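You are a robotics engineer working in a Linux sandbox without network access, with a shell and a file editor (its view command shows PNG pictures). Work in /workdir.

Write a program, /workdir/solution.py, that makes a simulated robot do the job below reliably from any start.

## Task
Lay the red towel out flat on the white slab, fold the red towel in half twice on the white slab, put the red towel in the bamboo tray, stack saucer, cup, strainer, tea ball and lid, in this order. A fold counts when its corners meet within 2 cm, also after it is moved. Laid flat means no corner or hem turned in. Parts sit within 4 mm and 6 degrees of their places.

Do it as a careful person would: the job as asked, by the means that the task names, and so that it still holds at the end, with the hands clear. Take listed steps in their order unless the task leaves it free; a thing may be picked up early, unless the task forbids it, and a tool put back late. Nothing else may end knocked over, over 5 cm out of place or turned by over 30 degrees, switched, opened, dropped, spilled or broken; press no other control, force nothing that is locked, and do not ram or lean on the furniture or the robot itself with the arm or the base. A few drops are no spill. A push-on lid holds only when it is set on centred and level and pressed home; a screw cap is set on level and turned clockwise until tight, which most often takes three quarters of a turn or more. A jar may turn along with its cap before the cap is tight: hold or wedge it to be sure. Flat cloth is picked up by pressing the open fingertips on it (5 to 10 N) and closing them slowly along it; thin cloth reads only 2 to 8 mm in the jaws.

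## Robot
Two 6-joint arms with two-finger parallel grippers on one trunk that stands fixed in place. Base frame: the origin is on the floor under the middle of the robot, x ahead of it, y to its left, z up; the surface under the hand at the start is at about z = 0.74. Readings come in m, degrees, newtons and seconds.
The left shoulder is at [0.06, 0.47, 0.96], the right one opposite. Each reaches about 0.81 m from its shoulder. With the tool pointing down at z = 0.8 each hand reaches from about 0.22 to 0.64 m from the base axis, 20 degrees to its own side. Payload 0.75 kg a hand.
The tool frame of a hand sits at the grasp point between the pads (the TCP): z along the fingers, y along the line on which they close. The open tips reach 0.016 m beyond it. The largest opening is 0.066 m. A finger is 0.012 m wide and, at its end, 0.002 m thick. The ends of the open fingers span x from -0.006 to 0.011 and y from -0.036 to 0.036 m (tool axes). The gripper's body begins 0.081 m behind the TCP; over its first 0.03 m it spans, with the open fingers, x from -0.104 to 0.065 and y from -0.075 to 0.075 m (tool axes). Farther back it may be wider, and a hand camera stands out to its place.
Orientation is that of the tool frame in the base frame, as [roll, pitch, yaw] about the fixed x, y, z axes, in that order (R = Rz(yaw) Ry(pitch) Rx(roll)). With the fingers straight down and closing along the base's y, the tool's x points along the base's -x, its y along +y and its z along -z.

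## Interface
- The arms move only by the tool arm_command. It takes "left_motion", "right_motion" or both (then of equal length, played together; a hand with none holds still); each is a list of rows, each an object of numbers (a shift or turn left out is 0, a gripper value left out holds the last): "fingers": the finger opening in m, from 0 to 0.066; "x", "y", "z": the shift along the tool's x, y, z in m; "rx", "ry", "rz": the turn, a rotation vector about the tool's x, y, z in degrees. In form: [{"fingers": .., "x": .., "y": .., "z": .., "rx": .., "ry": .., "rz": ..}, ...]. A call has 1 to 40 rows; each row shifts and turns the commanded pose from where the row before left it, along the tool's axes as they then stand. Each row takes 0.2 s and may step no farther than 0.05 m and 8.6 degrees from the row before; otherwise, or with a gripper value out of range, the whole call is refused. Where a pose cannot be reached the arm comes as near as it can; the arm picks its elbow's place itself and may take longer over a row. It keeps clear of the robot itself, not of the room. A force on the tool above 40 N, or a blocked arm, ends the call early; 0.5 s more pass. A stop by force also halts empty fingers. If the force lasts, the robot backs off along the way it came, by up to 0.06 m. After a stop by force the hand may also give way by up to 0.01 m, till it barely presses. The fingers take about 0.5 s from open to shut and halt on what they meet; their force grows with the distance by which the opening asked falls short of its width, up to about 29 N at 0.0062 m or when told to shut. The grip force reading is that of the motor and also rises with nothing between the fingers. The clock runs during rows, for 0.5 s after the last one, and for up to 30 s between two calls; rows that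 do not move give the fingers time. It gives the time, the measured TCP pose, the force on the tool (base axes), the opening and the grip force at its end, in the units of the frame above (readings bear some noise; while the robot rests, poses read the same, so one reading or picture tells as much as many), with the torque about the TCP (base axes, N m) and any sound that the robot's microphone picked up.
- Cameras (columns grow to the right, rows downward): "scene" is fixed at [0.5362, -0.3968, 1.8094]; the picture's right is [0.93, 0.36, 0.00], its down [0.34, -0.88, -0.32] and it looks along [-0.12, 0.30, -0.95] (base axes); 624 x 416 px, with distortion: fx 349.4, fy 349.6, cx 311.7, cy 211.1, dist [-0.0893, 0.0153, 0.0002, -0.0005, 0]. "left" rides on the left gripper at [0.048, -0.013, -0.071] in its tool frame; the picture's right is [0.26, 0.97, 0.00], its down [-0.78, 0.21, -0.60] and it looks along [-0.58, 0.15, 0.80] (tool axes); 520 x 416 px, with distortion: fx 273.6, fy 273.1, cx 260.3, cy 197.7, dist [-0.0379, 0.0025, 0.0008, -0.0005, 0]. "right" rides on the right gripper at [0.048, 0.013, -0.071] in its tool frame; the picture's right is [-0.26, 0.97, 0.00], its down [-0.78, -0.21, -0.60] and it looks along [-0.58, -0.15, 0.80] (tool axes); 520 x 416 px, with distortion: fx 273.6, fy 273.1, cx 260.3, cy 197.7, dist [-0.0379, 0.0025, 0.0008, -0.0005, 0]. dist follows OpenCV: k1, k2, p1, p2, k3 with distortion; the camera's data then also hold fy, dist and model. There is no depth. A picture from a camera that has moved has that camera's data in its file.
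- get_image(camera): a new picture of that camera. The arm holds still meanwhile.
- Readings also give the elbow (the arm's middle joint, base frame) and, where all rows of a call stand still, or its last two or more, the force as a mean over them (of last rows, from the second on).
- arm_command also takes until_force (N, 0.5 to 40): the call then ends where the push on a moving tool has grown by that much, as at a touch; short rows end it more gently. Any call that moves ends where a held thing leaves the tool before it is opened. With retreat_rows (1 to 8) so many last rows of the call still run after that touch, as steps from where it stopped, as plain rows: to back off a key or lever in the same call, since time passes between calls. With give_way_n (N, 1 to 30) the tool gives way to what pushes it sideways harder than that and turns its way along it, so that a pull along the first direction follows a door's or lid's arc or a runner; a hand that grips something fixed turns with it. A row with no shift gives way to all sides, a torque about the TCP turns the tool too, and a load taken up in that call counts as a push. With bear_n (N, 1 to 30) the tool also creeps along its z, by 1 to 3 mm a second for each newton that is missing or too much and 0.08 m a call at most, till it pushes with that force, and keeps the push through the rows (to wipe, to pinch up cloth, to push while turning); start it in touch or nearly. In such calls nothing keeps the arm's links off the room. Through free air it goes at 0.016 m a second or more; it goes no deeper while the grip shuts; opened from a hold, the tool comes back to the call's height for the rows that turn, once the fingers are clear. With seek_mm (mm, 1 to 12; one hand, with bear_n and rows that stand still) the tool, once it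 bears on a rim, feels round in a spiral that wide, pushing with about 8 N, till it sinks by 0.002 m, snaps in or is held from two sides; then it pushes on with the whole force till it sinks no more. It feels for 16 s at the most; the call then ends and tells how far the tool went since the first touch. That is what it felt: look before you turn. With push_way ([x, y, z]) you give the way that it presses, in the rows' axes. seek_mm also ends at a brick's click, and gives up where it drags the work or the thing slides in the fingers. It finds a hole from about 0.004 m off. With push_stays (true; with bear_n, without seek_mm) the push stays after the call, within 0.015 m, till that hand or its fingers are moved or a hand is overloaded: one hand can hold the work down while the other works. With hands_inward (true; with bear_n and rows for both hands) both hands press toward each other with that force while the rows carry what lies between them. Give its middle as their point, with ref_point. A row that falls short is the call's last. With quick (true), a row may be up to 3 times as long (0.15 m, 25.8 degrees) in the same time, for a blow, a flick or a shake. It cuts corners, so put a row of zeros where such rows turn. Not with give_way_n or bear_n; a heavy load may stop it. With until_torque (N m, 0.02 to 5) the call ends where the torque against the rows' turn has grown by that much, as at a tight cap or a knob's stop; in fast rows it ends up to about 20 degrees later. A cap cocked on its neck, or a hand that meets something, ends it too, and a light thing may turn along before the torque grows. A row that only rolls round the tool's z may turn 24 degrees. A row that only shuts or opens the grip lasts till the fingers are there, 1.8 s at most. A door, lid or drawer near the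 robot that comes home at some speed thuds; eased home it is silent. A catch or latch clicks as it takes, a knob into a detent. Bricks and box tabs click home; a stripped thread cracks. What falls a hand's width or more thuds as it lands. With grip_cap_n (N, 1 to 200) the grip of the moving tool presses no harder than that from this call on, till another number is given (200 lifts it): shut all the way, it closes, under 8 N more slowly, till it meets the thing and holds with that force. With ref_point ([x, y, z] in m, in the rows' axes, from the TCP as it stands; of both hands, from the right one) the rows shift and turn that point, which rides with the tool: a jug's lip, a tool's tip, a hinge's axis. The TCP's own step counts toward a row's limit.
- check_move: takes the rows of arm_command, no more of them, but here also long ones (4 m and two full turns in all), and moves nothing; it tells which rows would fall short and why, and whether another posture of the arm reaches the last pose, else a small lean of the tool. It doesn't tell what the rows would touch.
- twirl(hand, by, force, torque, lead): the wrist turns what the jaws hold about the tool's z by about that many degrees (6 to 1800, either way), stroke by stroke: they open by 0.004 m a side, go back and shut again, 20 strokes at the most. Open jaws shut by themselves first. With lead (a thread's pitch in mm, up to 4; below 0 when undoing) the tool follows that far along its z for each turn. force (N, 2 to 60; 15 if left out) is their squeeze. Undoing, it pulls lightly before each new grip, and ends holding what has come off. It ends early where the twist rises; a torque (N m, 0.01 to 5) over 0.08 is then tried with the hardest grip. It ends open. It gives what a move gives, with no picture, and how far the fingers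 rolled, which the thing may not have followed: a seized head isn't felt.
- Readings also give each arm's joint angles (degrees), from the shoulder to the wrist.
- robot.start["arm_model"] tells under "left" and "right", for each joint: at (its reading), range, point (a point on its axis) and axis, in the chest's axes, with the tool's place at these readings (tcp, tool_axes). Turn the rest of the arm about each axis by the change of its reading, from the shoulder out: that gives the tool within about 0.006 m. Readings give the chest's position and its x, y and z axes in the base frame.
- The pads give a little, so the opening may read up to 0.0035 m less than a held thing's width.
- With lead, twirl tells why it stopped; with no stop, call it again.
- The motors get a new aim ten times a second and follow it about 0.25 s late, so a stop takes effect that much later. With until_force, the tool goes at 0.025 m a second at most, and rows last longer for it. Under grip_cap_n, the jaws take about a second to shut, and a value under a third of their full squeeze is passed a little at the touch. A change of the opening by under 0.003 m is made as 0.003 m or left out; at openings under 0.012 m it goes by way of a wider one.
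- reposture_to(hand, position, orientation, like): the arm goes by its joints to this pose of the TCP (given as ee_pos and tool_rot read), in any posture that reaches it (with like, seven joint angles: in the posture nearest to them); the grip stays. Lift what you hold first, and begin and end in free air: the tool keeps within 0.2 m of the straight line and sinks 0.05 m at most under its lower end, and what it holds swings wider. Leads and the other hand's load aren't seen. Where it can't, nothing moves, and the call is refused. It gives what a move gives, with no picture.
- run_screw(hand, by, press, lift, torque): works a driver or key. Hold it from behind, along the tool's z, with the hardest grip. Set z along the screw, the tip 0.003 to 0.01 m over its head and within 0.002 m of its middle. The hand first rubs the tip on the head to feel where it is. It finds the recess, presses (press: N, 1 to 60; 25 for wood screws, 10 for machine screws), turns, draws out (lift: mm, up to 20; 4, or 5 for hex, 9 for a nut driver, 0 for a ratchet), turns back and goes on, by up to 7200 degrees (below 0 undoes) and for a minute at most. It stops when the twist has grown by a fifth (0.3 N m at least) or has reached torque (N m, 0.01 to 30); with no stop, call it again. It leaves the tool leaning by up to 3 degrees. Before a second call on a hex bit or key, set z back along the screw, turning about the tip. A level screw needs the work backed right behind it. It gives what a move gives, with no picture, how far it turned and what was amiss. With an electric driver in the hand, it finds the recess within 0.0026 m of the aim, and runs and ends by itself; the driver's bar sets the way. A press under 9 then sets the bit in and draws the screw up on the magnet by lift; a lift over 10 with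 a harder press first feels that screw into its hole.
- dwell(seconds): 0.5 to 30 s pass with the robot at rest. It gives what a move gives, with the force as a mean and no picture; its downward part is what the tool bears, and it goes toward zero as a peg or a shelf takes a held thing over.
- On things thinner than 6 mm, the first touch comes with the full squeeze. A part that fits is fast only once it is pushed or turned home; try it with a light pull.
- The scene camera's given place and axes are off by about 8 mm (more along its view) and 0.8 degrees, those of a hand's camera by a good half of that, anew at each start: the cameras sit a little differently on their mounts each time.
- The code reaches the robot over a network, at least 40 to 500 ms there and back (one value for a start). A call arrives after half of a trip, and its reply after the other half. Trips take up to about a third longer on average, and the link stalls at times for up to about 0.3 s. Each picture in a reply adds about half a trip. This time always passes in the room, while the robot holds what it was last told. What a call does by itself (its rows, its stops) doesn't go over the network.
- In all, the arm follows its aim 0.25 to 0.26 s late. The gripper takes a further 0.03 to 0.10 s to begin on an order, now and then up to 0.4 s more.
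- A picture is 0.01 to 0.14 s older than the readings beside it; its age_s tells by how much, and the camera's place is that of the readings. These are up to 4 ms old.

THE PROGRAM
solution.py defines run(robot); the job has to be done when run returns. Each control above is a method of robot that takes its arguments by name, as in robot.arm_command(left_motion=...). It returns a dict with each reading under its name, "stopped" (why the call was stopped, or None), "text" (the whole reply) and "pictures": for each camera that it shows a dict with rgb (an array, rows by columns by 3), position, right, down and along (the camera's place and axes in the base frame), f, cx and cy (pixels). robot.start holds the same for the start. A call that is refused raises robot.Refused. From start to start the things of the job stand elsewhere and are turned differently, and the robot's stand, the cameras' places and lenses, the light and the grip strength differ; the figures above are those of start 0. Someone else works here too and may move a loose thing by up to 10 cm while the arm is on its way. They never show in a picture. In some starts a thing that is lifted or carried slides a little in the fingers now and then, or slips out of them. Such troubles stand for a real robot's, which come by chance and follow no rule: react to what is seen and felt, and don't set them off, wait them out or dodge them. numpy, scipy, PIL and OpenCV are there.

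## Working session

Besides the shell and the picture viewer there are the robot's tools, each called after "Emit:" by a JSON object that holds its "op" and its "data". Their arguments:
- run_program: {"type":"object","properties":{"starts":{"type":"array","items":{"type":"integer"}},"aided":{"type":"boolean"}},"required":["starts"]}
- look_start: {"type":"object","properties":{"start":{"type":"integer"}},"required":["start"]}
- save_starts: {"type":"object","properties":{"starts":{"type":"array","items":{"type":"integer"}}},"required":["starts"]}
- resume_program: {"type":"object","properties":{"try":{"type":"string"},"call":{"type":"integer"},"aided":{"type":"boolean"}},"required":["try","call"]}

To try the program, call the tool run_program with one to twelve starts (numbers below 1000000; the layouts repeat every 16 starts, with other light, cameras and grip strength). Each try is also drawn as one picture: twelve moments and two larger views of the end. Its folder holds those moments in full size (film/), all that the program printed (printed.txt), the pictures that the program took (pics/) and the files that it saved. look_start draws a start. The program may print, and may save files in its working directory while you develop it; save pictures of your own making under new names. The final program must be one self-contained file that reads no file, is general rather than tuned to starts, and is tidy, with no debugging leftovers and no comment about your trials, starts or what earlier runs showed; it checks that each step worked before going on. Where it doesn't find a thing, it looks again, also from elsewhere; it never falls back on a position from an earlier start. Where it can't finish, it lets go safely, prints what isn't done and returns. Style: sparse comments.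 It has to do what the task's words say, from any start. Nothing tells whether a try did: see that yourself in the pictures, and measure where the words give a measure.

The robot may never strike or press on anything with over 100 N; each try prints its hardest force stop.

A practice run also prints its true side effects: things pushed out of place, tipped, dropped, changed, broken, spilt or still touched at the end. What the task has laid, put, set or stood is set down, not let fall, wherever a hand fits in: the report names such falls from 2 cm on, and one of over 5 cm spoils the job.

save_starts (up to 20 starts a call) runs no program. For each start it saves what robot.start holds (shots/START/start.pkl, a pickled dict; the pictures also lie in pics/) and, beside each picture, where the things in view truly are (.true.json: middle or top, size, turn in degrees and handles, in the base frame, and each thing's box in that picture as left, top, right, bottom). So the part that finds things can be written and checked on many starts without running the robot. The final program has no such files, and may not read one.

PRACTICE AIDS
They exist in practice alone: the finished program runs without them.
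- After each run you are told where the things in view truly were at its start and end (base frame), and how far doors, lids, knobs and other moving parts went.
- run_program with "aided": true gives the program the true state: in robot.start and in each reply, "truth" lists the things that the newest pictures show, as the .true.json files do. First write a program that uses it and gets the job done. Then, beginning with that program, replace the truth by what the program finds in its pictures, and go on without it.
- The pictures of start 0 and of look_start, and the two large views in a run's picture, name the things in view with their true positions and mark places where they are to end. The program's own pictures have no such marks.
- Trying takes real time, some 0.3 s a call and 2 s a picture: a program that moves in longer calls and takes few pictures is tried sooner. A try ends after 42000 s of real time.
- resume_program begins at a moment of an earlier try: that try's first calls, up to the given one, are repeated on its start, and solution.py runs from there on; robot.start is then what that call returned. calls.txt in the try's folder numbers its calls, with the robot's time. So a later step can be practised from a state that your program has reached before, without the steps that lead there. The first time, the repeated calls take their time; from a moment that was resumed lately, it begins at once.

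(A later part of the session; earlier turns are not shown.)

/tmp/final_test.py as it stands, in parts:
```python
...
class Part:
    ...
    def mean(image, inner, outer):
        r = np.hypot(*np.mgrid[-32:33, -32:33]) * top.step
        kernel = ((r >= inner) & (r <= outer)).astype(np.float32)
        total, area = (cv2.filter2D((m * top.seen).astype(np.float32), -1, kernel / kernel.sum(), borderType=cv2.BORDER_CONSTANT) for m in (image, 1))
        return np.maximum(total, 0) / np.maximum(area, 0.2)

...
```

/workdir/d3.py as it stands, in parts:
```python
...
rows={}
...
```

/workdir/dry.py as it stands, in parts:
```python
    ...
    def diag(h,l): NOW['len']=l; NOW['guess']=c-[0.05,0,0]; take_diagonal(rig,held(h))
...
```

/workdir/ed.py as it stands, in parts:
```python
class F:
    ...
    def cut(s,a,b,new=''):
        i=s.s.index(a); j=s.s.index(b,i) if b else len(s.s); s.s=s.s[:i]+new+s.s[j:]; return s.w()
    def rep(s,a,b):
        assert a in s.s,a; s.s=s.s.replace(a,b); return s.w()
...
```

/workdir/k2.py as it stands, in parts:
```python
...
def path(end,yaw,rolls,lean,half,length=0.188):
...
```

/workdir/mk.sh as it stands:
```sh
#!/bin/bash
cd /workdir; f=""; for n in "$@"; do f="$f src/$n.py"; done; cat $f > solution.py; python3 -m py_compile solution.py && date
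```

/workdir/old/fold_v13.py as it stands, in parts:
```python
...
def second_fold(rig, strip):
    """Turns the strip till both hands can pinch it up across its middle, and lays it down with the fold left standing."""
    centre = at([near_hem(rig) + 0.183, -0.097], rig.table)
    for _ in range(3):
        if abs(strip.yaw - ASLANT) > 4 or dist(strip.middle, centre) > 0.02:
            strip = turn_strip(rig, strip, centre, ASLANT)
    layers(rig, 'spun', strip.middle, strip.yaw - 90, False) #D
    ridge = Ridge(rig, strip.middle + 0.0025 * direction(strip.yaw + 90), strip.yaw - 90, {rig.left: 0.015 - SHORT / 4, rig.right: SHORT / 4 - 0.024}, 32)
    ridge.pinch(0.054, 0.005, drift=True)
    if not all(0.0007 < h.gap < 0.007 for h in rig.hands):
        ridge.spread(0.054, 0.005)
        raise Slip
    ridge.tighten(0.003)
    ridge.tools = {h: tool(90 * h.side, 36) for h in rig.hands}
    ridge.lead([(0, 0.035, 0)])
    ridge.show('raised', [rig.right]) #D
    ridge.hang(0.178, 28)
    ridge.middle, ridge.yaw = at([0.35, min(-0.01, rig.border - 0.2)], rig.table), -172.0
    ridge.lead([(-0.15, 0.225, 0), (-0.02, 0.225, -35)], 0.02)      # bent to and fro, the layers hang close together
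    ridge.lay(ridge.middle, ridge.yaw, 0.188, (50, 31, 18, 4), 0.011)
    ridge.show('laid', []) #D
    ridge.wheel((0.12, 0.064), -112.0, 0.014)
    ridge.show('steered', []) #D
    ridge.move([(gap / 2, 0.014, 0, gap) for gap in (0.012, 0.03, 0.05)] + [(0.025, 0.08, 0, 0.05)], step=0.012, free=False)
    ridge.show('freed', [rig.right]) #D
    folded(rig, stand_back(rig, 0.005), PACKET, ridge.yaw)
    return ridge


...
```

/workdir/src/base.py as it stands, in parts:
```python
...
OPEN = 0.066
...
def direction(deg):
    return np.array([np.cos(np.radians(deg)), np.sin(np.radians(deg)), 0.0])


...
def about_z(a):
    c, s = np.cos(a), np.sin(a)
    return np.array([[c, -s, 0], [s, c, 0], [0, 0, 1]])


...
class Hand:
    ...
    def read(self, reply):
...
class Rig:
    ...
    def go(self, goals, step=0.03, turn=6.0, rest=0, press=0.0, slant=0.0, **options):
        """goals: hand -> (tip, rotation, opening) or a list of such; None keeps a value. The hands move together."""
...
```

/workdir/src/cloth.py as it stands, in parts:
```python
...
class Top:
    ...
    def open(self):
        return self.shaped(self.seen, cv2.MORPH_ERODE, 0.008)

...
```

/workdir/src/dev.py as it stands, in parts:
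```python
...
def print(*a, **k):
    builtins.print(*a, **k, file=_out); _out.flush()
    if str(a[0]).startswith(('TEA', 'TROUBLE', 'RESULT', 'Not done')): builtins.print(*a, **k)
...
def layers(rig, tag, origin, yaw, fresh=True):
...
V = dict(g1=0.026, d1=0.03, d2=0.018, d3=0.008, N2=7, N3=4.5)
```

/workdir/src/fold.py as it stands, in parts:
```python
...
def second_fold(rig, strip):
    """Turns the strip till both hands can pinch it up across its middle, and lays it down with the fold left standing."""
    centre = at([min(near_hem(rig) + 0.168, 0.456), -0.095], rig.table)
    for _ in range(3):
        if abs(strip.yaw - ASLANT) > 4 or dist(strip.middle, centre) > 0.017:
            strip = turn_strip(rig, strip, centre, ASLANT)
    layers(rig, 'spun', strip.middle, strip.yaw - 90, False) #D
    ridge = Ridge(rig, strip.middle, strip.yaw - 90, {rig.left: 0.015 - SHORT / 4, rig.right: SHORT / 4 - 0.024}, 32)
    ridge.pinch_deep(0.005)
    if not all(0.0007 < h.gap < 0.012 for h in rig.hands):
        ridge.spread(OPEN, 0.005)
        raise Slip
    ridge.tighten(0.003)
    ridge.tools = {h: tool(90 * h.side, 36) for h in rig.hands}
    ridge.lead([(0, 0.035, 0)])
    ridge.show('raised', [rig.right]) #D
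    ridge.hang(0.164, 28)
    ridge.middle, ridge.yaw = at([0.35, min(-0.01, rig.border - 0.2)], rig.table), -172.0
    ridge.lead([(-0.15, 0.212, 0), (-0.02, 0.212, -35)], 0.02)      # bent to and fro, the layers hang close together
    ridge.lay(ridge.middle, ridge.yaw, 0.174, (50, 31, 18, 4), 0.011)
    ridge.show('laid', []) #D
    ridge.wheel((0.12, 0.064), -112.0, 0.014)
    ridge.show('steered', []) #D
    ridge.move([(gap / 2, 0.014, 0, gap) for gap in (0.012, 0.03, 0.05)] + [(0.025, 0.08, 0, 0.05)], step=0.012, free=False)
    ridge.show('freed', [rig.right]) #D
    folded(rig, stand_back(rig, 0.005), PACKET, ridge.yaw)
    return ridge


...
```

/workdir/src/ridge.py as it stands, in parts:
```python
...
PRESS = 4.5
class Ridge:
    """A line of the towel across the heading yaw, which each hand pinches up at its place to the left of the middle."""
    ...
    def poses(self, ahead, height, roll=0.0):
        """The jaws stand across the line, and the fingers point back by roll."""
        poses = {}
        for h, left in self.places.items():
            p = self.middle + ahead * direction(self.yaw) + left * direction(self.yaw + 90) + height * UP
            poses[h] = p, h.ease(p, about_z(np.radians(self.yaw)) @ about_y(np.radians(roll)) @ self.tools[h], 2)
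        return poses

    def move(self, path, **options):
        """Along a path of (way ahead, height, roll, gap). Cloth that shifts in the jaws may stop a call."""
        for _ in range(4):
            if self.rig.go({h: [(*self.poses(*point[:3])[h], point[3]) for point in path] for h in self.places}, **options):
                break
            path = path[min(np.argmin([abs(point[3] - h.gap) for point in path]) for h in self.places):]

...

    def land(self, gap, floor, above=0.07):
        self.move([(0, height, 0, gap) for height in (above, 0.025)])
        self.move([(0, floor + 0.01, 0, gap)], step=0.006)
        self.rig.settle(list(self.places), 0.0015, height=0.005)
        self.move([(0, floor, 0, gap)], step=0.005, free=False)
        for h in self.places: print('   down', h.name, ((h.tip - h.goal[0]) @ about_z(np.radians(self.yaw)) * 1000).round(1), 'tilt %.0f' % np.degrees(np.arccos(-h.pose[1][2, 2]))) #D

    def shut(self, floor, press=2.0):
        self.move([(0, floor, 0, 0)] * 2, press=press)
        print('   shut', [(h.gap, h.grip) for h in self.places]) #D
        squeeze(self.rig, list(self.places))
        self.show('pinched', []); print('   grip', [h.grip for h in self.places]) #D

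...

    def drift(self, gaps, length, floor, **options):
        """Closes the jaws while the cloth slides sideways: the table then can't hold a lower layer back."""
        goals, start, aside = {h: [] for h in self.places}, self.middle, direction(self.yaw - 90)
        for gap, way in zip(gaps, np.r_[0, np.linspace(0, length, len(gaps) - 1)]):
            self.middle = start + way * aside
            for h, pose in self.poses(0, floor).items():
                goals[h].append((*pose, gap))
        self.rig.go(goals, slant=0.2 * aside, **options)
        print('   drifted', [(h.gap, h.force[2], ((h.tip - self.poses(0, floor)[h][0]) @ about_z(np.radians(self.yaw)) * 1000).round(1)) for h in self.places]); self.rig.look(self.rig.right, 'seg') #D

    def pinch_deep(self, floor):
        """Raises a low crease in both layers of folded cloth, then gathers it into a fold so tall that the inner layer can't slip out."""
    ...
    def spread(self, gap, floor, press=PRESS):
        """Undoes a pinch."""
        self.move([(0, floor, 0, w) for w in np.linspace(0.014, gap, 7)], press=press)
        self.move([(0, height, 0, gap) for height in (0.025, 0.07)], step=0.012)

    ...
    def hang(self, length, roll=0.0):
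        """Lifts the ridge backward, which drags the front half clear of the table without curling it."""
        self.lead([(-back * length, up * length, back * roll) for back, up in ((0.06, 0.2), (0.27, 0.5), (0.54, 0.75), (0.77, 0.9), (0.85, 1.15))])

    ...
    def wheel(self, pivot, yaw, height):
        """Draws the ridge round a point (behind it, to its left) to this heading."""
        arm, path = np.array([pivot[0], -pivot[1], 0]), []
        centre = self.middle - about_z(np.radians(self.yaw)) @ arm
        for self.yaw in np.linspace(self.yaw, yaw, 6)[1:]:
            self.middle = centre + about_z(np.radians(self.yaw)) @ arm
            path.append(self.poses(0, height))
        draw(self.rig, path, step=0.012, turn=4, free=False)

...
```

```bash
cd /workdir && python3 d3.py 172 173 174 | cut -c1-330; grep -h "^CHECK\|^FOLD" runs/17[34]_start*/mine.txt | grep -A1 CHECK | grep -v '^--' | paste - - | awk '{print}' | grep -v "FOLD t=[0-9]* pairs [0-9]* [0-9]* all 3[0-9][0-9]\|all 4[0-9][0-9]" | cut -c1-200 | head -40
```

```text
== spun x [ 195.  195. -198. -195.] y [64. 64. 68. 67.] z [6. 2. 2. 7.] all [396, 395, 398, 396, 394, 397, 394, 397, 398, 396, 393, 394, 399, 394, 394, 394, 398, 395, 396, 397, 396, 397, 398, 395, 396, 396, 395, 397, 391, 395, 393, 393, 401, 396, 396, 398, 397, 394, 396, 396, 394, 393, 396]
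== pinched x [ 85.  69. -67. -36.] y [28. 16. 68. 67.] z [4. 5. 5. 9.] all [348, 353, 360, 356, 36, 344, 348, 343, 466, 356, 112, 108, 106, 359, 355, 354, 355, 17, 458, 356, 21, 23, 202, 356, 352, 353, 47, 29, 356, 358, 349, 359, 24, 354, 352, 15, 370, 476, 472, 472, 362, 31, 350, 132, 129, 129, 148, 358, 351, 59, 400, 353, 41, 
== raised x [ 172.  173. -170. -167.] y [63. 63. 78. 78.] z [6. 2. 2. 7.] all [340, 341, 349, 342, 347, 350, 344, 346, 347, 348, 346, 344, 340, 346, 345, 343, 349, 349, 344, 351, 337, 348, 343, 345, 345, 345, 357, 344, 347, 343, 341, 348, 353, 344, 344, 347, 350, 336, 344, 350, 360, 346, 348]
== hang x [-300. -309. -314. -322.] y [35. 14. 37. 71.] z [71. 56. 55. 84.] all [33, 47, 25, 22, 463, 114, 38, 20, 46, 55, 453, 23, 34, 31, 65, 42, 29, 23, 60, 42, 21, 41, 112, 40, 40, 434, 36, 117, 19, 100, 112, 24, 46, 459, 456, 29, 50, 28, 453, 453, 456, 37, 55, 151, 116, 21, 190, 453, 135, 457, 443, 219, 453, 123, 27]
== touch x [-182. -204. -212. -188.] y [46. 19. 48. 78.] z [15. 15. 15. 23.] all [25, 23, 19, 22, 444, 109, 30, 15, 17, 33, 429, 18, 25, 11, 57, 17, 23, 14, 27, 12, 16, 36, 131, 13, 43, 426, 37, 123, 13, 102, 104, 16, 14, 431, 421, 22, 51, 21, 416, 436, 424, 31, 22, 169, 126, 21, 219, 437, 154, 428, 422, 279, 421, 119, 17]
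== laid x [-167. -184. -192. -174.] y [66. 33. 33. 72.] z [1. 3. 5. 8.] all [28, 23, 18, 21, 117, 30, 14, 16, 32, 19, 25, 12, 56, 16, 20, 12, 25, 13, 16, 43, 132, 13, 50, 38, 125, 13, 102, 106, 16, 14, 22, 48, 20, 31, 22, 157, 127, 19, 225, 152, 293, 119, 17]
== steered x [-161. -179. -188. -170.] y [62. 29. 30. 69.] z [1. 3. 5. 8.] all [36, 21, 15, 22, 117, 31, 15, 15, 34, 21, 25, 13, 52, 15, 19, 17, 26, 16, 14, 48, 134, 14, 72, 45, 126, 19, 101, 107, 18, 19, 27, 48, 20, 35, 21, 157, 129, 19, 227, 152, 324, 117, 19]
== freed x [-160. -178. -188. -170.] y [63. 29. 30. 70.] z [1. 3. 5. 8.] all [36, 20, 15, 23, 116, 30, 17, 14, 36, 20, 24, 13, 52, 16, 19, 16, 28, 17, 15, 49, 134, 14, 73, 46, 126, 21, 101, 106, 21, 20, 29, 48, 20, 35, 21, 158, 129, 19, 228, 153, 325, 118, 20]
== FOLD1 x [ -76.  -96. -106.  -88.] y [70. 37. 37. 75.] z [1. 3. 5. 8.] all [36, 20, 15, 23, 116, 30, 17, 14, 36, 20, 24, 13, 52, 16, 19, 16, 28, 17, 15, 49, 134, 14, 73, 46, 126, 21, 101, 106, 21, 20, 29, 48, 20, 35, 21, 158, 129, 19, 228, 153, 325, 118, 20]
== RESULT x [ -70.  -96. -103.  -73.] y [127. 134. 102.  95.] z [ 6.  8. 11. 15.] all [36, 19, 10, 22, 8, 13, 16, 8, 14, 11, 6, 471, 8, 469, 13, 126, 10, 12, 23, 37, 22, 12, 11]
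== before x [-152. -166. -170. -165.] y [65. 61. 60. 65.] z [ 1.  2.  5. 10.] all [20, 15, 23, 30, 17, 14, 36, 20, 24, 13, 16, 19, 16, 17, 14, 21, 21, 20, 29, 48, 21, 19, 20]
== shut x [-158. -171. -176. -171.] y [65. 60. 60. 64.] z [ 1.  2.  5. 10.] all [20, 15, 23, 30, 16, 15, 36, 19, 25, 14, 16, 19, 16, 16, 14, 21, 20, 21, 28, 48, 21, 19, 19]
== entry x [-155. -168. -173. -167.] y [60. 55. 55. 59.] z [ 1.  2.  5. 10.] all [22, 16, 23, 30, 16, 15, 36, 19, 24, 14, 16, 19, 14, 16, 15, 15, 18, 19, 28, 48, 21, 19, 19]
== down x [-108. -114. -115. -110.] y [58. 55. 55. 58.] z [ 7. 10. 14. 18.] all [19, 10, 20, 22, 8, 13, 20, 17, 17, 8, 15, 10, 7, 7, 14, 11, 13, 15, 22, 38, 22, 13, 11]
== FOLD2 x [-92. -98. -99. -94.] y [67. 64. 64. 68.] z [ 7. 10. 13. 18.] all [19, 11, 20, 22, 8, 13, 20, 16, 16, 8, 14, 10, 6, 7, 14, 11, 12, 15, 22, 37, 22, 12, 12]
CHECK True [[3, 3, 3, 4], [4, 4, 4, 4]]	FOLD t=326 pairs 390 390 cross 5 8 all 391 [[64, 195, 5], [62, -195, 9], [62, -196, 1], [67, 194, 1]]
CHECK True [[2, 3, 6, 6], [-1, 4, 4, 4]]	FOLD t=396 pairs 13 3 cross 3 10 all 13 [[-96, 66, 9], [-85, 67, 1], [-94, 64, 4], [-97, 65, 6]]
CHECK True [[5, 6, 7, 0], [6, 6, 5, 6]]	FOLD t=425 pairs 8 2 cross 3 4 all 8 [[-98, 65, 14], [-95, 66, 7], [-98, 65, 10], [-99, 66, 11]]
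CHECK True [[5, 5, 7, 5], [8, 6, 6, 6]]	FOLD t=297 pairs 391 393 cross 5 4 all 396 [[68, 193, 2], [65, -198, 6], [65, -195, 3], [66, 198, 1]]
CHECK False [[-9, 16, 11, 6], [9, 20, 31, 13]]	FOLD t=368 pairs 35 6 cross 52 14 all 52 [[-74, 85, 1], [-90, 53, 1], [-103, 47, 2], [-108, 46, 4]]
CHECK True [[3, 5, 7, 3], [6, 7, 8, 7]]	FOLD t=673 pairs 391 391 cross 3 2 all 393 [[68, -197, 4], [68, 194, 2], [67, 196, 1], [68, -195, 2]]
CHECK True [[1, 3, 1, -1], [4, 8, 8, 10]]	FOLD t=977 pairs 390 387 cross 5 7 all 392 [[63, -193, 1], [69, 197, 1], [65, 192, 4], [67, -195, 2]]
CHECK True [[1, 3, 4, 3], [6, 8, 8, 8]]	FOLD t=324 pairs 386 390 cross 6 4 all 390 [[66, -197, 13], [65, 189, 7], [66, 193, 6], [67, -197, 7]]
CHECK True [[6, 7, 9, 7], [5, 7, 6, 5]]	FOLD t=394 pairs 12 12 cross 16 6 all 16 [[-84, 69, 1], [-88, 66, 12], [-95, 65, 12], [-99, 63, 1]]
CHECK True [[6, 6, 6, 5], [4, 5, 4, 5]]	FOLD t=420 pairs 11 12 cross 8 5 all 14 [[-92, 69, 7], [-90, 68, 18], [-95, 67, 18], [-99, 66, 7]]
CHECK True [[3, 3, 5, 1], [4, 6, 6, 6]]	FOLD t=605 pairs 386 391 cross 7 5 all 391 [[65, 192, 7], [64, -194, 5], [62, -196, 1], [68, 195, 1]]
CHECK True [[6, 8, 7, 5], [5, 6, 6, 6]]	FOLD t=689 pairs 19 8 cross 8 19 all 19 [[-94, 66, 9], [-77, 67, 1], [-94, 60, 1], [-96, 67, 1]]
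CHECK True [[3, 6, 5, -1], [7, 5, 6, 6]]	FOLD t=719 pairs 10 6 cross 9 3 all 10 [[-93, 67, 16], [-94, 64, 7], [-97, 62, 8], [-97, 69, 8]]
CHECK True [[1, 3, 1, 2], [4, 3, 5, 6]]	FOLD t=757 pairs 390 388 cross 5 2 all 390 [[64, -195, 5], [65, 195, 3], [66, 194, 1], [66, -194, 1]]
CHECK True [[1, 0, -1, 0], [2, 4, 6, 4]]	FOLD t=974 pairs 390 384 cross 4 7 all 390 [[63, -196, 1], [67, 194, 1], [64, 191, 6], [65, -193, 2]]
CHECK True [[3, 3, 5, 1], [7, 6, 6, 6]]	FOLD t=359 pairs 388 377 cross 21 5 all 391 [[65, 195, 1], [65, -193, 4], [63, -196, 1], [49, 181, 1]]
CHECK True [[5, 5, 3, 3], [4, 5, 6, 6]]	FOLD t=1013 pairs 389 391 cross 3 2 all 391 [[64, 194, 3], [64, -195, 3], [64, -195, 1], [66, 196, 1]]
CHECK True [[7, 7, 5, 1], [6, 6, 5, 5]]	FOLD t=1086 pairs 14 8 cross 5 8 all 16 [[-96, 62, 4], [-83, 68, 1], [-91, 67, 2], [-99, 65, 1]]
CHECK True [[6, 5, 3, 3], [4, 6, 5, 2]]	FOLD t=1117 pairs 6 3 cross 6 1 all 6 [[-95, 66, 13], [-97, 67, 7], [-98, 67, 8], [-100, 67, 10]]
CHECK True [[3, 0, 0, -1], [6, 6, 7, 6]]	FOLD t=539 pairs 392 386 cross 10 2 all 392 [[63, 196, 4], [67, -196, 1], [68, -196, 3], [71, 190, 4]]
CHECK True [[3, 3, 5, 4], [6, 6, 4, 4]]	FOLD t=894 pairs 389 397 cross 6 5 all 397 [[66, 196, 6], [64, -193, 3], [63, -198, 1], [64, 199, 1]]
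CHECK False [[13, 11, 6, -1], [3, 12, 15, 20]]	FOLD t=968 pairs 19 6 cross 22 19 all 28 [[-90, 78, 6], [-84, 59, 2], [-102, 53, 4], [-101, 58, 4]]
CHECK True [[1, 3, 3, 3], [4, 6, 5, 4]]	FOLD t=402 pairs 392 390 cross 3 2 all 393 [[65, -197, 4], [65, 195, 2], [64, 196, 1], [65, -194, 3]]
CHECK True [[2, 2, 2, 1], [5, 6, 6, 7]]	FOLD t=465 pairs 15 5 cross 13 3 all 17 [[-81, 73, 1], [-94, 66, 6], [-95, 64, 4], [-91, 65, 1]]
CHECK True [[7, 6, 4, 0], [5, 5, 4, 5]]	FOLD t=490 pairs 7 3 cross 5 3 all 7 [[-92, 70, 7], [-95, 67, 12], [-97, 66, 10], [-95, 66, 8]]
CHECK True [[0, 1, -1, -1], [6, 8, 4, 4]]	FOLD t=615 pairs 394 391 cross 5 2 all 394 [[64, 197, 1], [63, -197, 1], [63, -197, 3], [66, 194, 4]]
CHECK False [[11, 10, 8, 3], [2, 5, 9, 9]]	FOLD t=680 pairs 6 12 cross 9 14 all 15 [[-99, 68, 7], [-97, 62, 5], [-85, 66, 1], [-91, 73, 8]]
CHECK True [[0, 1, 1, 0], [8, 6, 6, 6]]	FOLD t=380 pairs 388 390 cross 6 8 all 396 [[69, 198, 1], [66, -190, 1], [65, -198, 2], [69, 192, 3]]
CHECK True [[1, 1, 1, 1], [6, 6, 6, 4]]	FOLD t=360 pairs 382 387 cross 5 8 all 390 [[64, -196, 6], [64, 186, 10], [63, 194, 12], [67, -193, 4]]
CHECK True [[2, 1, 3, 2], [6, 5, 6, 6]]	FOLD t=962 pairs 384 391 cross 6 6 all 391 [[63, -195, 4], [66, 189, 10], [67, 195, 11], [68, -196, 1]]
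CHECK True [[5, 3, 4, 7], [4, 8, 6, 8]]	FOLD t=676 pairs 390 392 cross 2 5 all 392 [[66, 196, 3], [69, -194, 5], [67, -196, 1], [67, 196, 1]]
CHECK False [[5, 23, 14, 5], [3, 12, 23, 26]]	FOLD t=755 pairs 19 10 cross 39 34 all 49 [[-86, 79, 1], [-85, 60, 1], [-110, 37, 2], [-108, 47, 1]]
CHECK True [[3, 4, 2, 3], [6, 8, 6, 6]]	FOLD t=432 pairs 388 394 cross 4 12 all 395 [[64, -196, 4], [64, 192, 10], [59, 199, 1], [66, -195, 1]]
CHECK False [[-9, 1, 38, 2], [1, 20, 45, -53]]	FOLD t=499 pairs 12 10 cross 124 125 all 134 [[-65, 93, 1], [-72, 86, 9], [-134, -22, 1], [-126, -15, 1]]
CHECK True [[3, 3, 3, 4], [2, 6, 4, 6]]	FOLD t=987 pairs 389 386 cross 6 6 all 391 [[62, 194, 4], [66, -195, 4], [62, -190, 2], [67, 196, 1]]
CHECK True [[6, 5, 6, 4], [6, 9, 9, 7]]	FOLD t=1056 pairs 12 13 cross 6 10 all 14 [[-93, 66, 6], [-82, 66, 1], [-88, 58, 3], [-96, 68, 1]]
CHECK True [[4, 5, 5, -5], [9, 6, 8, 14]]	FOLD t=1086 pairs 11 14 cross 6 5 all 14 [[-94, 66, 24], [-96, 64, 13], [-95, 59, 14], [-98, 70, 23]]
CHECK True [[1, 1, 3, 3], [2, 2, 4, 4]]	FOLD t=742 pairs 384 393 cross 7 3 all 393 [[65, 190, 3], [67, -194, 5], [66, -197, 4], [68, 196, 1]]
CHECK False [[-1, 22, 14, 0], [5, 16, 27, 12]]	FOLD t=828 pairs 30 33 cross 73 14 all 73 [[-79, 83, 1], [-87, 54, 3], [-100, 48, 3], [-114, 19, 1]]
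CHECK True [[1, 1, 1, 1], [2, 6, 6, 6]]	FOLD t=1332 pairs 389 387 cross 13 2 all 389 [[66, -195, 1], [68, 194, 5], [68, 194, 7], [67, -193, 14]]
```

```bash
cd /workdir && cat > p8.py <<'E'
import sys,os
os.environ['T']='none'
exec(open('d3.py').read())
S=rows['spun']; Fr=rows['freed']; X=[];Y=[]
for s,f in zip(S,Fr):
    if f[2]>37: continue
    c=s[1]; p=f[1]
    top=(c[0,0]+c[3,0])/2; bot=(c[1,0]+c[2,0])/2
    X.append([1,top,bot]); Y.append([p[0,0]-p[1,0],p[0,0]-p[2,0],p[0,0]-p[3,0],p[0,1]-p[1,1],p[3,1]-p[2,1],p[0,1]-p[3,1],f[2]])
    print(s[0],top,bot,Y[-1],f[3][-14:])
X=np.array(X);Y=np.array(Y,float)
b=np.linalg.lstsq(X,Y,rcond=None)[0]; print(b.round(2)); r=Y-X@b; print(r.std(0).round(1)); print((np.sqrt(np.diag(np.linalg.inv(X.T@X)))[:,None]*r.std(0)).round(2))
E
python3 p8.py 172 173 174 | sed 's/np.int64//g'
```

```text
172s67 2.0 -1.0 [(12), (18), (-3), (6), (25), (-26), 36] 3] 0.0502 0.05
172s68 1.5 -2.0 [(5), (14), (-1), (1), (9), (-6), 20] 2] 0.05 0.0505
172s69 -2.0 1.5 [(14), (11), (7), (4), (6), (-2), 15] 1] 0.0504 0.05
172s72 -2.0 0.5 [(19), (21), (17), (7), (14), (-5), 23]  0.0504 0.0497
172s74 2.5 -2.5 [(18), (24), (9), (22), (6), (12), 30] 2] 0.0504 0.05
172s75 1.0 0.0 [(11), (16), (12), (5), (2), (2), 17]  0.0497 0.0497
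172s76 0.5 -4.0 [(10), (12), (6), (3), (4), (-4), 14]  73] 0.05 0.05
172s77 -2.0 3.0 [(22), (30), (23), (-20), (15), (-27), 36]  0.0504 0.0494
172s78 -0.5 2.0 [(13), (19), (17), (0), (2), (0), 20]  0.0502 0.0498
172s79 -1.0 0.0 [(17), (19), (14), (9), (12), (4), 24]  72] 0.05 0.05
173s80 1.5 2.5 [(9), (12), (11), (2), (0), (1), 13] 6] 0.05 0.0505
173s82 2.5 0.5 [(15), (10), (4), (5), (0), (3), 16]  0.0499 0.0506
173s83 1.5 1.0 [(17), (19), (18), (9), (-1), (3), 19]  0.0501 0.0499
173s85 -1.0 -2.0 [(8), (16), (13), (1), (-2), (6), 16] 4] 0.05 0.0503
173s86 -1.0 0.0 [(17), (17), (6), (7), (19), (-18), 28]  0.0505 0.0496
173s87 1.5 -1.0 [(10), (14), (12), (8), (2), (7), 17]  73] 0.05 0.05
173s88 1.0 -1.0 [(12), (14), (6), (4), (6), (-8), 15]  0.0503 0.0503
174s100 1.5 -3.5 [(5), (14), (11), (8), (-2), (1), 14]  0.0498 0.0498
174s102 -1.0 -2.0 [(10), (21), (21), (0), (-1), (0), 21]  0.0502 0.0498
174s103 1.0 0.5 [(13), (19), (18), (4), (2), (5), 21]  0.0498 0.0502
174s92 -0.5 -0.5 [(10), (19), (11), (3), (6), (-4), 20]  0.0504 0.0502
174s92 -2.5 -0.5 [(10), (27), (18), (2), (14), (-4), 29]  0.0504 0.0502
174s94 2.0 -3.0 [(16), (18), (9), (9), (4), (-6), 20]  0.0504 0.0497
174s94 2.0 3.0 [(8), (14), (-3), (-1), (29), (-3), 35]  0.0499 0.0495
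174s94 4.0 -0.5 [(12), (12), (3), (2), (2), (-2), 21]  0.0499 0.0504
174s96 1.5 -1.5 [(12), (16), (11), (3), (2), (6), 19]  74] 0.05 0.05
174s99 1.0 -0.5 [(10), (18), (14), (6), (3), (6), 20] 2] 0.0505 0.05
[[12.92 17.97 11.84  2.86  7.46 -3.16 22.01]
 [-0.44 -1.39 -2.28  1.09 -0.59  1.21 -0.25]
 [ 0.66  0.04  0.13 -1.41  1.31 -0.76  1.04]]
[3.8 4.  5.6 5.5 7.5 8.6 6.3]
[[0.78 0.83 1.14 1.12 1.53 1.77 1.29]
 [0.46 0.48 0.67 0.66 0.9  1.04 0.76]
 [0.41 0.44 0.6  0.59 0.81 0.93 0.68]]
```

```bash
cd /workdir && cat > p9.py <<'E'
import sys,os
os.environ['T']='none'
exec(open('d3.py').read().split("        n=0\n")[0]+'''        D={}
        for e in E: D.setdefault(e[0],[]).append((e[2][o],e[1],e[3]))
        if D['laid'][0][1]<26:
            for k,v in D.items():
                for i,x in enumerate(v[:2 if k=='FOLD' else 1]): rows.setdefault(k+str(i),[]).append(x)
''')
for k,R in rows.items():
    P=np.array([r[0] for r in R],float); Q=P-P.mean(1,keepdims=True)
    print('%-9s'%k,len(R),'x',Q[:,:,0].mean(0).round(),Q[:,:,0].std(0).round(),'y',Q[:,:,1].mean(0).round(),Q[:,:,1].std(0).round(),'z',Q[:,:,2].mean(0).round(),Q[:,:,2].std(0).round(),P.mean((0,1)).round(),R[0][2][:44])
E
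python3 p9.py 172 173 174
```

```text
spun0     23 x [ 196.  196. -197. -195.] [2. 2. 1. 1.] y [-0.  0.  0. -0.] [2. 2. 2. 1.] z [ 1. -2. -2.  3.] [2. 2. 1. 3.] [-0. 66.  4.] 
pinched0  23 x [ 176.  176. -177. -175.] [2. 3. 2. 2.] y [-6. -6.  6.  6.] [4. 3. 4. 3.] z [ 1. -2. -2.  2.] [1. 2. 1. 3.] [ 3. 71.  4.]  hands [-3, -50, 8] [-2, 46, 9] 0.0035 0.003
raised0   23 x [ 171.  171. -172. -170.] [2. 2. 2. 2.] y [-5. -4.  5.  5.] [3. 4. 4. 3.] z [ 1. -2. -1.  3.] [1. 2. 1. 3.] [ 2. 70.  4.]  hands [-1, -53, 38] [-5, 45, 37] 0.0035 0.0
hang0     23 x [ 13.   2.  -2. -13.] [7. 5. 5. 8.] y [-1. -1. -4.  6.] [4. 3. 4. 4.] z [-3. -5. -3. 12.] [2. 2. 2. 3.] [-304.   65.   43.]  hands [-291, -52, 222] [-292, 46, 224] 0.00
touch0    23 x [ 8. -4. -6.  2.] [4. 2. 2. 3.] y [ 1. -3. -2.  3.] [2. 3. 3. 4.] z [-4. -2.  1.  5.] [2. 2. 2. 3.] [-198.   73.    5.]  hands [-80, -53, 100] [-78, 47, 94] 0.003 0
laid0     23 x [ 8. -4. -6.  2.] [3. 2. 2. 3.] y [ 2. -3. -2.  3.] [2. 3. 3. 4.] z [-4. -2.  1.  5.] [2. 2. 2. 3.] [-176.   66.    5.]  hands [-7, -55, 11] [-4, 45, 18] 0.0038 0.0
steered0  23 x [ 9. -2. -6. -1.] [3. 3. 2. 3.] y [ 2. -3. -2.  3.] [2. 3. 3. 4.] z [-4. -2.  0.  5.] [2. 2. 2. 3.] [-172.   60.    5.]  hands [-9, -52, 9] [2, 45, 12] 0.0032 0.003
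freed0    23 x [10. -2. -7. -1.] [3. 3. 2. 3.] y [ 2. -3. -2.  3.] [2. 3. 3. 4.] z [-3. -2.  0.  5.] [2. 2. 2. 3.] [-170.   62.    5.]  hands [18, -55, 62] [29, 52, 72] 0.05 0.050
FOLD0     23 x [10. -2. -7. -1.] [3. 3. 2. 3.] y [ 2. -2. -2.  3.] [2. 3. 3. 4.] z [-3. -2.  0.  5.] [2. 2. 2. 3.] [-92.  65.   5.] 
FOLD1     20 x [ 3. -2. -3.  2.] [2. 2. 2. 2.] y [ 0. -1. -1.  2.] [3. 2. 3. 3.] z [-4. -2.  1.  5.] [2. 2. 2. 3.] [-96.  67.  12.] 
before0   20 x [10. -2. -6. -2.] [3. 3. 2. 3.] y [ 2. -2. -2.  2.] [2. 2. 3. 3.] z [-4. -2.  0.  5.] [2. 2. 2. 3.] [-164.   62.    5.]  hands [-554, -340, 289] [26, -4, 20] 0.0659
shut0     20 x [10. -2. -7. -2.] [3. 3. 2. 3.] y [ 2. -2. -2.  2.] [2. 2. 3. 3.] z [-4. -2.  0.  5.] [2. 2. 3. 3.] [-169.   61.    5.]  hands [-554, -340, 289] [2, -3, 8] 0.0659 0
entry0    20 x [ 9. -2. -6. -1.] [3. 3. 2. 3.] y [ 2. -2. -2.  2.] [2. 2. 3. 3.] z [-4. -2.  0.  5.] [2. 2. 2. 3.] [-166.   58.    5.]  hands [-803, -192, 289] [-5, -5, 51] 0.0659
down0     20 x [ 3. -2. -3.  2.] [2. 2. 2. 3.] y [ 0. -1. -1.  2.] [3. 2. 3. 3.] z [-5. -2.  1.  5.] [3. 2. 2. 2.] [-112.   57.   12.]  hands [-1003, -192, 289] [65, 2, 12] 0.0659
RESULT0   19 x [ 16.  -8. -19.  12.] [40. 21. 48. 30.] y [ 16.  22. -16. -21.] [45. 67. 46. 64.] z [-4. -2.  1.  5.] [3. 2. 2. 3.] [-92.  92.  10.] 
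```

```bash
cd /workdir && grep -n "    def pinch(self" -B14 -A34 runs/174_start92/solution.py; cat src/dev.py | sed -n 1,173p
```

```text
1057-            p = self.middle + ahead * direction(self.yaw) + left * direction(self.yaw + 90) + height * UP
1058-            poses[h] = p, h.ease(p, about_z(np.radians(self.yaw)) @ about_y(np.radians(roll)) @ self.tools[h], 2)
1059-        return poses
1060-
1061-    def move(self, path, **options):
1062-        """Along a path of (way ahead, height, roll, gap). Cloth that shifts in the jaws may stop a call."""
1063-        for _ in range(4):
1064-            if self.rig.go({h: [(*self.poses(*point[:3])[h], point[3]) for point in path] for h in self.places}, **options):
1065-                break
1066-            path = path[min(np.argmin([abs(point[3] - h.gap) for point in path]) for h in self.places):]
1067-
1068-    def lead(self, path, step=0.014, **options):
1069-        draw(self.rig, [self.poses(*point) for point in path], step=step, **options)
1070-
1071:    def pinch(self, gap, floor, press=PRESS, drift=False):
1072-        """Gathers the cloth that lies in this gap."""
1073-        hands = list(self.places)
1074-        self.move([(0, height, 0, gap) for height in (0.07, 0.025)])
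1075-        self.move([(0, floor + 0.01, 0, gap)], step=0.006)
1076-        self.rig.settle(hands, 0.0015, height=0.005)
1077-        self.move([(0, floor, 0, gap)], step=0.005, free=False)
1078-        for h in hands: print('   down', h.name, ((h.tip - h.goal[0]) @ about_z(np.radians(self.yaw)) * 1000).round(1), 'tilt %.0f' % np.degrees(np.arccos(-h.pose[1][2, 2]))) #D
1079-        if drift:
1080-            gap = self.drift(gap, floor)
1081-        self.move([(0, floor, 0, w) for w in (gap, *np.arange(gap, 0.016, -0.0053), 0.014)], press=press)
1082-        for h in hands * drift: self.rig.look(h, 'half shut') #D
1083-        self.move([(0, floor, 0, 0)] * 2, press=min(press, 2), grip_cap_n=200)
1084-        print('   shut', [(h.gap, h.grip) for h in hands]) #D
1085-        squeeze(self.rig, hands)
1086-        self.show('pinched', []); print('   grip', [h.grip for h in hands]) #D
1087-
1088-    def drift(self, gap, floor):
1089-        """Closes the jaws slowly while the cloth slides sideways: the table then can't hold a lower layer back. Gives the gap left."""
1090-        goals, start, aside = {h: [] for h in self.places}, self.middle, direction(self.yaw - 90)
1091-        for row, way in enumerate(np.r_[0, np.linspace(0, 0.052, 13)]):
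1092-            self.middle = start + way * aside
1093-            for h, pose in self.poses(0, floor).items():
1094-                goals[h].append((*pose, gap if row < 3 else 0.014))
1095-        self.rig.go(goals, press=8, slant=0.2 * aside, grip_cap_n=7)
1096-        print('   drifted', [(h.gap, h.force[2], ((h.tip - self.poses(0, floor)[h][0]) @ about_z(np.radians(self.yaw)) * 1000).round(1)) for h in self.places]) #D
1097-        return max(h.gap for h in self.places)
1098-
1099-    def spread(self, gap, floor, press=PRESS):
1100-        """Undoes a pinch."""
1101-        self.move([(0, floor, 0, w) for w in np.linspace(0.014, gap, 7)], press=press)
1102-        self.move([(0, height, 0, gap) for height in (0.025, 0.07)], step=0.012)
1103-
1104-    def take(self, floor=0.001):
1105-        """Pinches up a single layer and draws it taut."""

import pickle
np.set_printoptions(precision=4, suppress=True, linewidth=200)
LOG, MOVES = [], []
def truth(rig, name='red towel', reply=None):
    for t in (reply or rig.last).get('truth') or []:
        if t['name'] == name: return t
import sys
_look = Rig.look
def look(self, hand=None, tag=None):
    if tag is None:
        f, names = sys._getframe(1), []
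        while f and len(names) < 8:
            if not f.f_code.co_name.startswith('<'): names.append(f.f_code.co_name)
            f = f.f_back
        tag = next(n for n in names if n not in ('overview', 'stand_back', 'hover', 'see_end', 'look_past'))
    else: names = ['']
    v = _look(self, hand); LOG[-1].update(p=v.p, R=v.R, tag=tag, table=self.table)
    if names[0] == 'overview': tell(self, '%s #%d' % (tag, len(LOG) - 1))
    return v
Rig.look = look
def picture(self, cam):
    self.seen = self.robot.get_image(camera=cam); pic = self.seen['pictures'][cam]
    LOG.append(dict(tag='', cam=cam, pic=dict(pic, rgb=cv2.imencode('.jpg', pic['rgb'], [cv2.IMWRITE_JPEG_QUALITY, 93, cv2.IMWRITE_JPEG_SAMPLING_FACTOR, cv2.IMWRITE_JPEG_SAMPLING_FACTOR_444])[1]), truth=self.seen.get('truth'), q={h.name: h.q.copy() for h in self.hands}, gap={h.name: h.gap for h in self.hands}, off={h.name: h.offset.copy() for h in self.hands}, clock=self.last['clock'], call=len(MOVES)))
    return pic
Rig.picture = picture
_send = Rig.send
def send(self, tracks, **o):
    n = len(next(iter(tracks.values())))
    least = min(space(*(h.balls(*h.forward((tracks[h][k][0] if h in tracks else h.q) + h.offset), (tracks[h][k][1] if h in tracks else None) or h.gap) for h in self.hands)) for k in range(n - 1, -1, -2))
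    if least < 0.012: print('!! hands %.0f mm apart' % (least * 1000), self.last['clock'])
    ok = _send(self, tracks, **o)
    MOVES.append({h.name: dict(aim=h.aim.copy(), goal=h.goal[0], order=h.order.copy(), q=h.q.copy(), F=h.force.copy(), gap=h.gap, moved=h in tracks, tip=h.tip) for h in self.hands} | dict(ok=ok, stopped=self.last['stopped'], clock=self.last['clock'], text=self.last['text'], n=len(next(iter(tracks.values()))), o=o))
    if not ok and not o.get('until_force') and 'held thing' not in str(self.last['stopped']): print('!! call not played', self.last['clock'], self.last['stopped'], [l for l in self.last['text'].split('\n') if 'short' in l])
    return ok
Rig.send = send
def state(rig, tag, h=None):
    s = '%-8s t=%.0f ' % (tag, rig.last['clock'])
    for k in ([h] if h else rig.hands):
        s += '%s %s gap %.4f F %s | ' % (k.name[0], k.tip, k.gap, k.force)
    print(s)
def towel(rig, tag, show=True):
    rig.look(None, tag)
    t = truth(rig, reply=rig.seen)
    if t and show: print('  towel', tag, t['own_corners'], t['lies_open'], t['top_z'], {k: v for k, v in t.items() if k not in ('name', 'centre', 'corners', 'own_corners', 'lies_open', 'top_z', 'box')} or '')
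    return t
def save(**extra):
    pickle.dump(dict(pics=LOG, moves=MOVES, **extra), open('log.pkl', 'wb'))

def mine(rig, p):
    s = np.array(truth(rig, 'white slab', rig.start0)['top'])
    return (np.array(p) - s) @ about_z(rig.slab_yaw).T + rig.slab
def corners_now(rig, tag, show=True):
    t = towel(rig, tag, False); c = mine(rig, t['own_corners'])
    if show: print('  towel', tag, (c * 1000).round().astype(int).tolist(), t['lies_open'], t['top_z'])
    return c
def keep(rig):
    return dict(border=rig.border, table=rig.table, slab=rig.slab, slab_yaw=rig.slab_yaw, scene=rig.scene, hands={h.name: (h.offset, h.shift, h.mount, getattr(h, "fingers", None)) for h in rig.hands},
                white={h.name if h else 'scene': w for h, w in rig.white.items()})
def resume(rig, run):
    if len(run) == 3:
        import glob
        key = lambda st: np.round(st['pictures']['scene']['position'] if 'scene' in st.get('pictures', {}) else rig.robot.get_image(camera='scene')['pictures']['scene']['position'], 4).tolist()
        me = key({})
        run = next(d.split('/')[-2] for d in glob.glob(f'/workdir/runs/{run}_start*/log.pkl') if key(pickle.load(open(d, 'rb'))['start0']) == me)
    S = pickle.load(open(f'/workdir/runs/{run}/log.pkl', 'rb'))
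    rig.start0 = S.get('start0', S['start']); S = S['state']
    rig.table, rig.slab, rig.slab_yaw, rig.scene = S['table'], S['slab'], S['slab_yaw'], S['scene']
    rig.white = {None: S['white']['scene']}; rig.border = S.get('border') or rig.slab[1] + 0.24
    for h in rig.hands:
        h.offset, h.shift, h.mount, h.fingers = S['hands'][h.name]; rig.white[h] = S['white'][h.name]

def run(robot):
    dog = threading.Timer(float(open('/workdir/dog.txt').read()), lambda: (save(start=robot.start, start0=rig.start0, state=keep(rig)), os._exit(3))); dog.daemon = True; dog.start()
    rig = Rig(robot); rig.start0 = robot.start
    try: job(rig)
    except Trouble as e: print('TROUBLE', e)
    finally: save(start=robot.start, start0=rig.start0, state=keep(rig))

def variant():
    lines = open('/workdir/variant.txt').read().strip().split('\n')
    open('/workdir/variant.txt', 'w').write('\n'.join(lines[1:]) + '\n')
    print('VARIANT', lines[0]); return eval(lines[0])
def spreadof(rig, tag):
    t = towel(rig, tag, False); c = mine(rig, t['own_corners'])
    d = max(dist(a, b) for a in c for b in c)
    print('  %s spread %.0f' % (tag, d * 1000), ((c - at(c.mean(0), rig.table)) * 1000).round().astype(int).tolist(), 'at', c.mean(0)[:2].round(3), t['lies_open'], t['top_z'])
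    return c, mine(rig, t['corners'])
def press_open(rig, hands, to=0.064, force=3):
    down = {h: h.aim for h in hands}
    rig.send({h: [(h.pushing(-force * UP), o) for o in np.linspace(0, to, int(to / 0.008) + 1)] for h in hands}, free=False)
    for h in hands: h.aim = down[h]
    rig.go({h: (h.goal[0] + 0.05 * UP,) for h in hands}, step=0.015)
def audit(rig, path, gap=0.01):
    L, R = rig.hands
    print('  audit', [('' if all(h.reaches(*p[h][:2], 1) for h in p) else 'X', round(space(*(h.balls(*p[h][:2], gap) for h in rig.hands)) * 1000),
          round(min((b[0][:, 2] - b[1])[:14].min() - rig.table for b in (h.balls(*p[h][:2], gap) for h in rig.hands)) * 1000)) for p in path])
    return path
def true_tray(rig):
    rig.look(None, 'tray'); t = truth(rig, 'towel tray', rig.seen)
    return at(mine(rig, t['top']), rig.table), wrap(t['yaw'] + 90 + np.degrees(rig.slab_yaw), 180)
def off_truth(rig, part, foot, axis):
    t = truth(rig, {'saucer': 'green saucer', 'cup': 'green tea cup', 'strainer': 'tea strainer', 'tea ball': 'pressed tea ball', 'lid': 'green cup lid'}[part.name], rig.seen)
    return '' if not t else 'T%s t%d' % (((foot + axis * part.height / 2 - mine(rig, t['centre'])) * 1000).round(1), t['tilt'])
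def tea_report(rig):
    T = {t['name']: t for d in LOG for t in d['truth'] or []}
    c = [np.array(T[n]['centre']) for n in ('green saucer', 'green tea cup', 'tea strainer', 'pressed tea ball', 'green cup lid')]
    print('TEA', [('%.1f' % (dist(c[a], c[b]) * 1000), '%.0f' % ((c[a][2] - c[b][2]) * 1000)) for a, b in ((1, 0), (2, 1), (3, 2), (4, 2))], rig.last['clock'])
import builtins, io
_out = open('mine.txt', 'w')
def print(*a, **k):
    builtins.print(*a, **k, file=_out); _out.flush()
    if str(a[0]).startswith(('TEA', 'TROUBLE', 'RESULT', 'Not done')): builtins.print(*a, **k)
def tell(rig, tag):
    t = truth(rig, reply=rig.seen)
    if t: print('  [%s t=%.0f]' % (tag, rig.last['clock']), ((mine(rig, t['own_corners']) - rig.table * UP) * 1000).round().astype(int).tolist(), 'open', t['lies_open'], 'top', t['top_z'])
    return t

def from_corner(rig, p):
    t = truth(rig, reply=rig.seen)
    if not t: return ''
    d = np.linalg.norm(mine(rig, t['own_corners']) - p, axis=1); return 'T c%d %.0f' % (d.argmin(), d.min() * 1000)
def held_corners(rig):
    if not rig.robot.start.get('truth'): return ''
    rig.look(None, 'taut'); return [from_corner(rig, h.tip) for h in rig.hands]
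import threading, os
def layers(rig, tag, origin, yaw, fresh=True):
    if not rig.robot.start.get('truth') and not rig.seen.get('truth'): return
    if fresh: rig.look(None, tag)
    t = truth(rig, reply=rig.seen)
    if not t: return print('  ', tag, 'hidden')
    c = mine(rig, t['own_corners']); A = np.array([direction(yaw), direction(yaw + 90), UP]).T
    f = lambda p: ((p - at(origin, rig.table)) @ A * 1000).round().astype(int).tolist()
    d = lambda a, b: round(np.linalg.norm(c[a] - c[b]) * 1000)
    print(tag, 't=%.0f' % rig.last['clock'], 'pairs', d(0, 1), d(2, 3), 'cross', d(0, 3), d(1, 2), 'all', max(d(a, b) for a in range(4) for b in range(4)), f(c), *(['hands', f(rig.left.tip), f(rig.right.tip), rig.left.gap, rig.right.gap] if fresh else []))
    return max(v for v in (d(0, 1), d(2, 3), d(0, 3), d(1, 2), 1) if v < 300)
def close_look(rig, tag, middle, yaw, width):
    spots = {h: at(middle + 0.015 * direction(yaw) + h.side * max(width / 2, 0.1) * direction(yaw + 90), rig.table + 0.09) for h in rig.hands}
    rig.go({h: (h.goal[0], h.ease(h.goal[0], tool(yaw)), OPEN) for h in rig.hands}, turn=7)
    rig.go({h: (p, h.ease(p, tool(yaw)), OPEN) for h, p in spots.items()}, rest=1)
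    for h in rig.hands: rig.look(h, tag)
def pile(rig, tag, yaw, fresh=True):
    if not rig.robot.start.get('truth') and not rig.seen.get('truth'): return
    if fresh: rig.look(None, tag)
    t = truth(rig, reply=rig.seen)
    if t:
        c = mine(rig, t['own_corners']); layers(rig, tag, c.mean(0), yaw, False); print('      at', (c.mean(0)[:2] * 1000).round(), 'top', t['top_z'], 'gap', rig.right.gap)
def lowest(rig, h):
    t = truth(rig, reply=rig.seen)
    return t and 'T %.3f' % (h.tip[2] - mine(rig, t['own_corners'])[:, 2].min())
def sides(rig, sheet):
    if dist(*sheet.corners[[0, 3]]) < 0.3: return
    ps = {h: (sheet.corners[k], tool(-90 * h.side + 20 * h.side, 35)) for h, k in zip(rig.hands, (0, 3))}
    rig.go({h: (p - 0.06 * R[:, 2] + 0.02 * UP, h.ease(p, R), OPEN) for h, (p, R) in ps.items() if h is rig.right})
    rig.look(rig.right, 'side')

def fold_views(rig, sheet, floor):
    c = sheet.corners
    if dist(*c[[0, 3]]) > 0.3: hover(rig, {h: c[k] + 0.015 * inward_at(c, k) for h, k in zip(rig.hands, (0, 3))})
    else:
        h = nearer_hand(rig, c[1]); hover(rig, {h: c[1] + 0.015 * inward_at(c, 1)})
    park(rig)
def skew_now(rig, tag, skew):
    t = truth(rig, reply=rig.seen); T = ''
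    if t:
        c = mine(rig, t['own_corners']); c = [c[np.argmax(c @ direction(a))] for a in (45, 135, 225, 315)]
        T = '(%.0f)' % (500 * (dist(c[0], c[2]) - dist(c[1], c[3])))
    print('  ', tag, ('%.0f' % (skew * 1000) if skew else '') + T)
import traceback
LIMIT = 9e9
def failed(rig):
    print('FAILED', repr(sys.exc_info()[1]), [l.split(' in ')[-1] + l.split(',')[1][5:] for l in traceback.format_exc().split('\n') if 'File' in l][1:], rig.last['clock'])
V = dict(g1=0.026, d1=0.03, d2=0.018, d3=0.008, N2=7, N3=4.5)
```

```bash
cd /workdir && cp src/ridge.py old/ridge_v16.py && cp src/fold.py old/fold_v16.py
python3 - <<'E'
from ed import F
r=F('ridge')
r.cut("    def drift(self, gaps","    def spread(",'''    def pinch_both(self, floor):
        """Pinches up two layers. The jaws close slowly while the cloth slides sideways, so the table can't hold the lower one back."""
        self.land(0.045, floor)
        goals, start, aside = {h: [] for h in self.places}, self.middle, direction(self.yaw - 90)
        for row, way in enumerate(np.r_[0, np.linspace(0, 0.052, 13)]):
            self.middle = start + way * aside
            for h, pose in self.poses(0, floor).items():
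                goals[h].append((*pose, 0.045 if row < 3 else 0.014))
        self.rig.go(goals, press=8, slant=0.2 * aside, grip_cap_n=7)
        print('   drifted', [(h.gap, h.force[2], ((h.tip - self.poses(0, floor)[h][0]) @ about_z(np.radians(self.yaw)) * 1000).round(1)) for h in self.places]) #D
        self.move([(0, floor, V['r1'], 0.014)] * 2, press=PRESS)
        self.shut(floor, roll=V['r1'])
        if not all(least < h.gap < 0.007 for h, least in zip(self.places, (0.0024, 0.0029))):
            self.spread(0.045, floor)
            raise Slip

''')
r.rep("def shut(self, floor, press=2.0):\n        self.move([(0, floor, 0, 0)] * 2, press=press)","def shut(self, floor, press=2.0, roll=0):\n        self.move([(0, floor, roll, 0)] * 2, press=press, grip_cap_n=200)")
r.rep("def land(self, gap, floor, above=0.07):\n        self.move([(0, height, 0, gap) for height in (above, 0.025)])","def land(self, gap, floor):\n        self.move([(0, height, 0, gap) for height in (0.07, 0.025)])")
r.rep("""        for self.yaw in np.linspace(self.yaw, yaw, 6)[1:]:
            self.middle = centre + about_z(np.radians(self.yaw)) @ arm
            path.append(self.poses(0, height))""","""        for self.yaw, roll in zip(np.linspace(self.yaw, yaw, 6)[1:], V['rw']):
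            self.middle = centre + about_z(np.radians(self.yaw)) @ arm
            path.append(self.poses(0, height, roll))""")
f=F('fold')
f.rep("""    ridge.pinch_deep(0.005)
    if not all(0.0007 < h.gap < 0.012 for h in rig.hands):
        ridge.spread(OPEN, 0.005)
        raise Slip
""","    ridge.pinch_both(0.005)\n")
f.rep("Ridge(rig, strip.middle, strip.yaw - 90,","Ridge(rig, strip.middle + V['e'] * direction(strip.yaw - 90), strip.yaw - 90,")
f.rep("hang(0.164, 28)","hang(0.178, 28)"); f.rep("(-0.15, 0.212, 0), (-0.02, 0.212, -35)","(-0.15, 0.225, 0), (-0.02, 0.225, -35)"); f.rep("0.174, (50","0.188, (50")
d=F('dev'); d.rep("V = dict(g1=0.026, d1=0.03, d2=0.018, d3=0.008, N2=7, N3=4.5)","V = dict(e=0, r1=0, rw=[0] * 5)")
E
cat ed.py; grep -n "def spread" src/ridge.py; cat > variant.txt <<'E'
dict(e=0.003)
dict(e=0.003, r1=-8)
dict(e=0.003, rw=[8,16,25,25,0])
E
./mk.sh base cam calib cloth dev towel ridge flat tray fold parts tea e63; grep spun runs/178_start110/mine.txt
```

```text
class F:
    def __init__(s,n): s.n=n if '.' in n else f'/workdir/src/{n}.py'; s.s=open(s.n).read()
    def cut(s,a,b,new=''):
        i=s.s.index(a); j=s.s.index(b,i) if b else len(s.s); s.s=s.s[:i]+new+s.s[j:]; return s.w()
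    def rep(s,a,b):
        assert a in s.s,a; s.s=s.s.replace(a,b); return s.w()
    def w(s): open(s.n,'w').write(s.s); return s
73:    def spread(self, gap, floor, press=PRESS):
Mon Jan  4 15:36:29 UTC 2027
spun t=390 pairs 391 396 cross 7 6 all 397 [[-197, 63, 7], [194, 66, 4], [200, 67, 3], [-196, 67, 1]]
```

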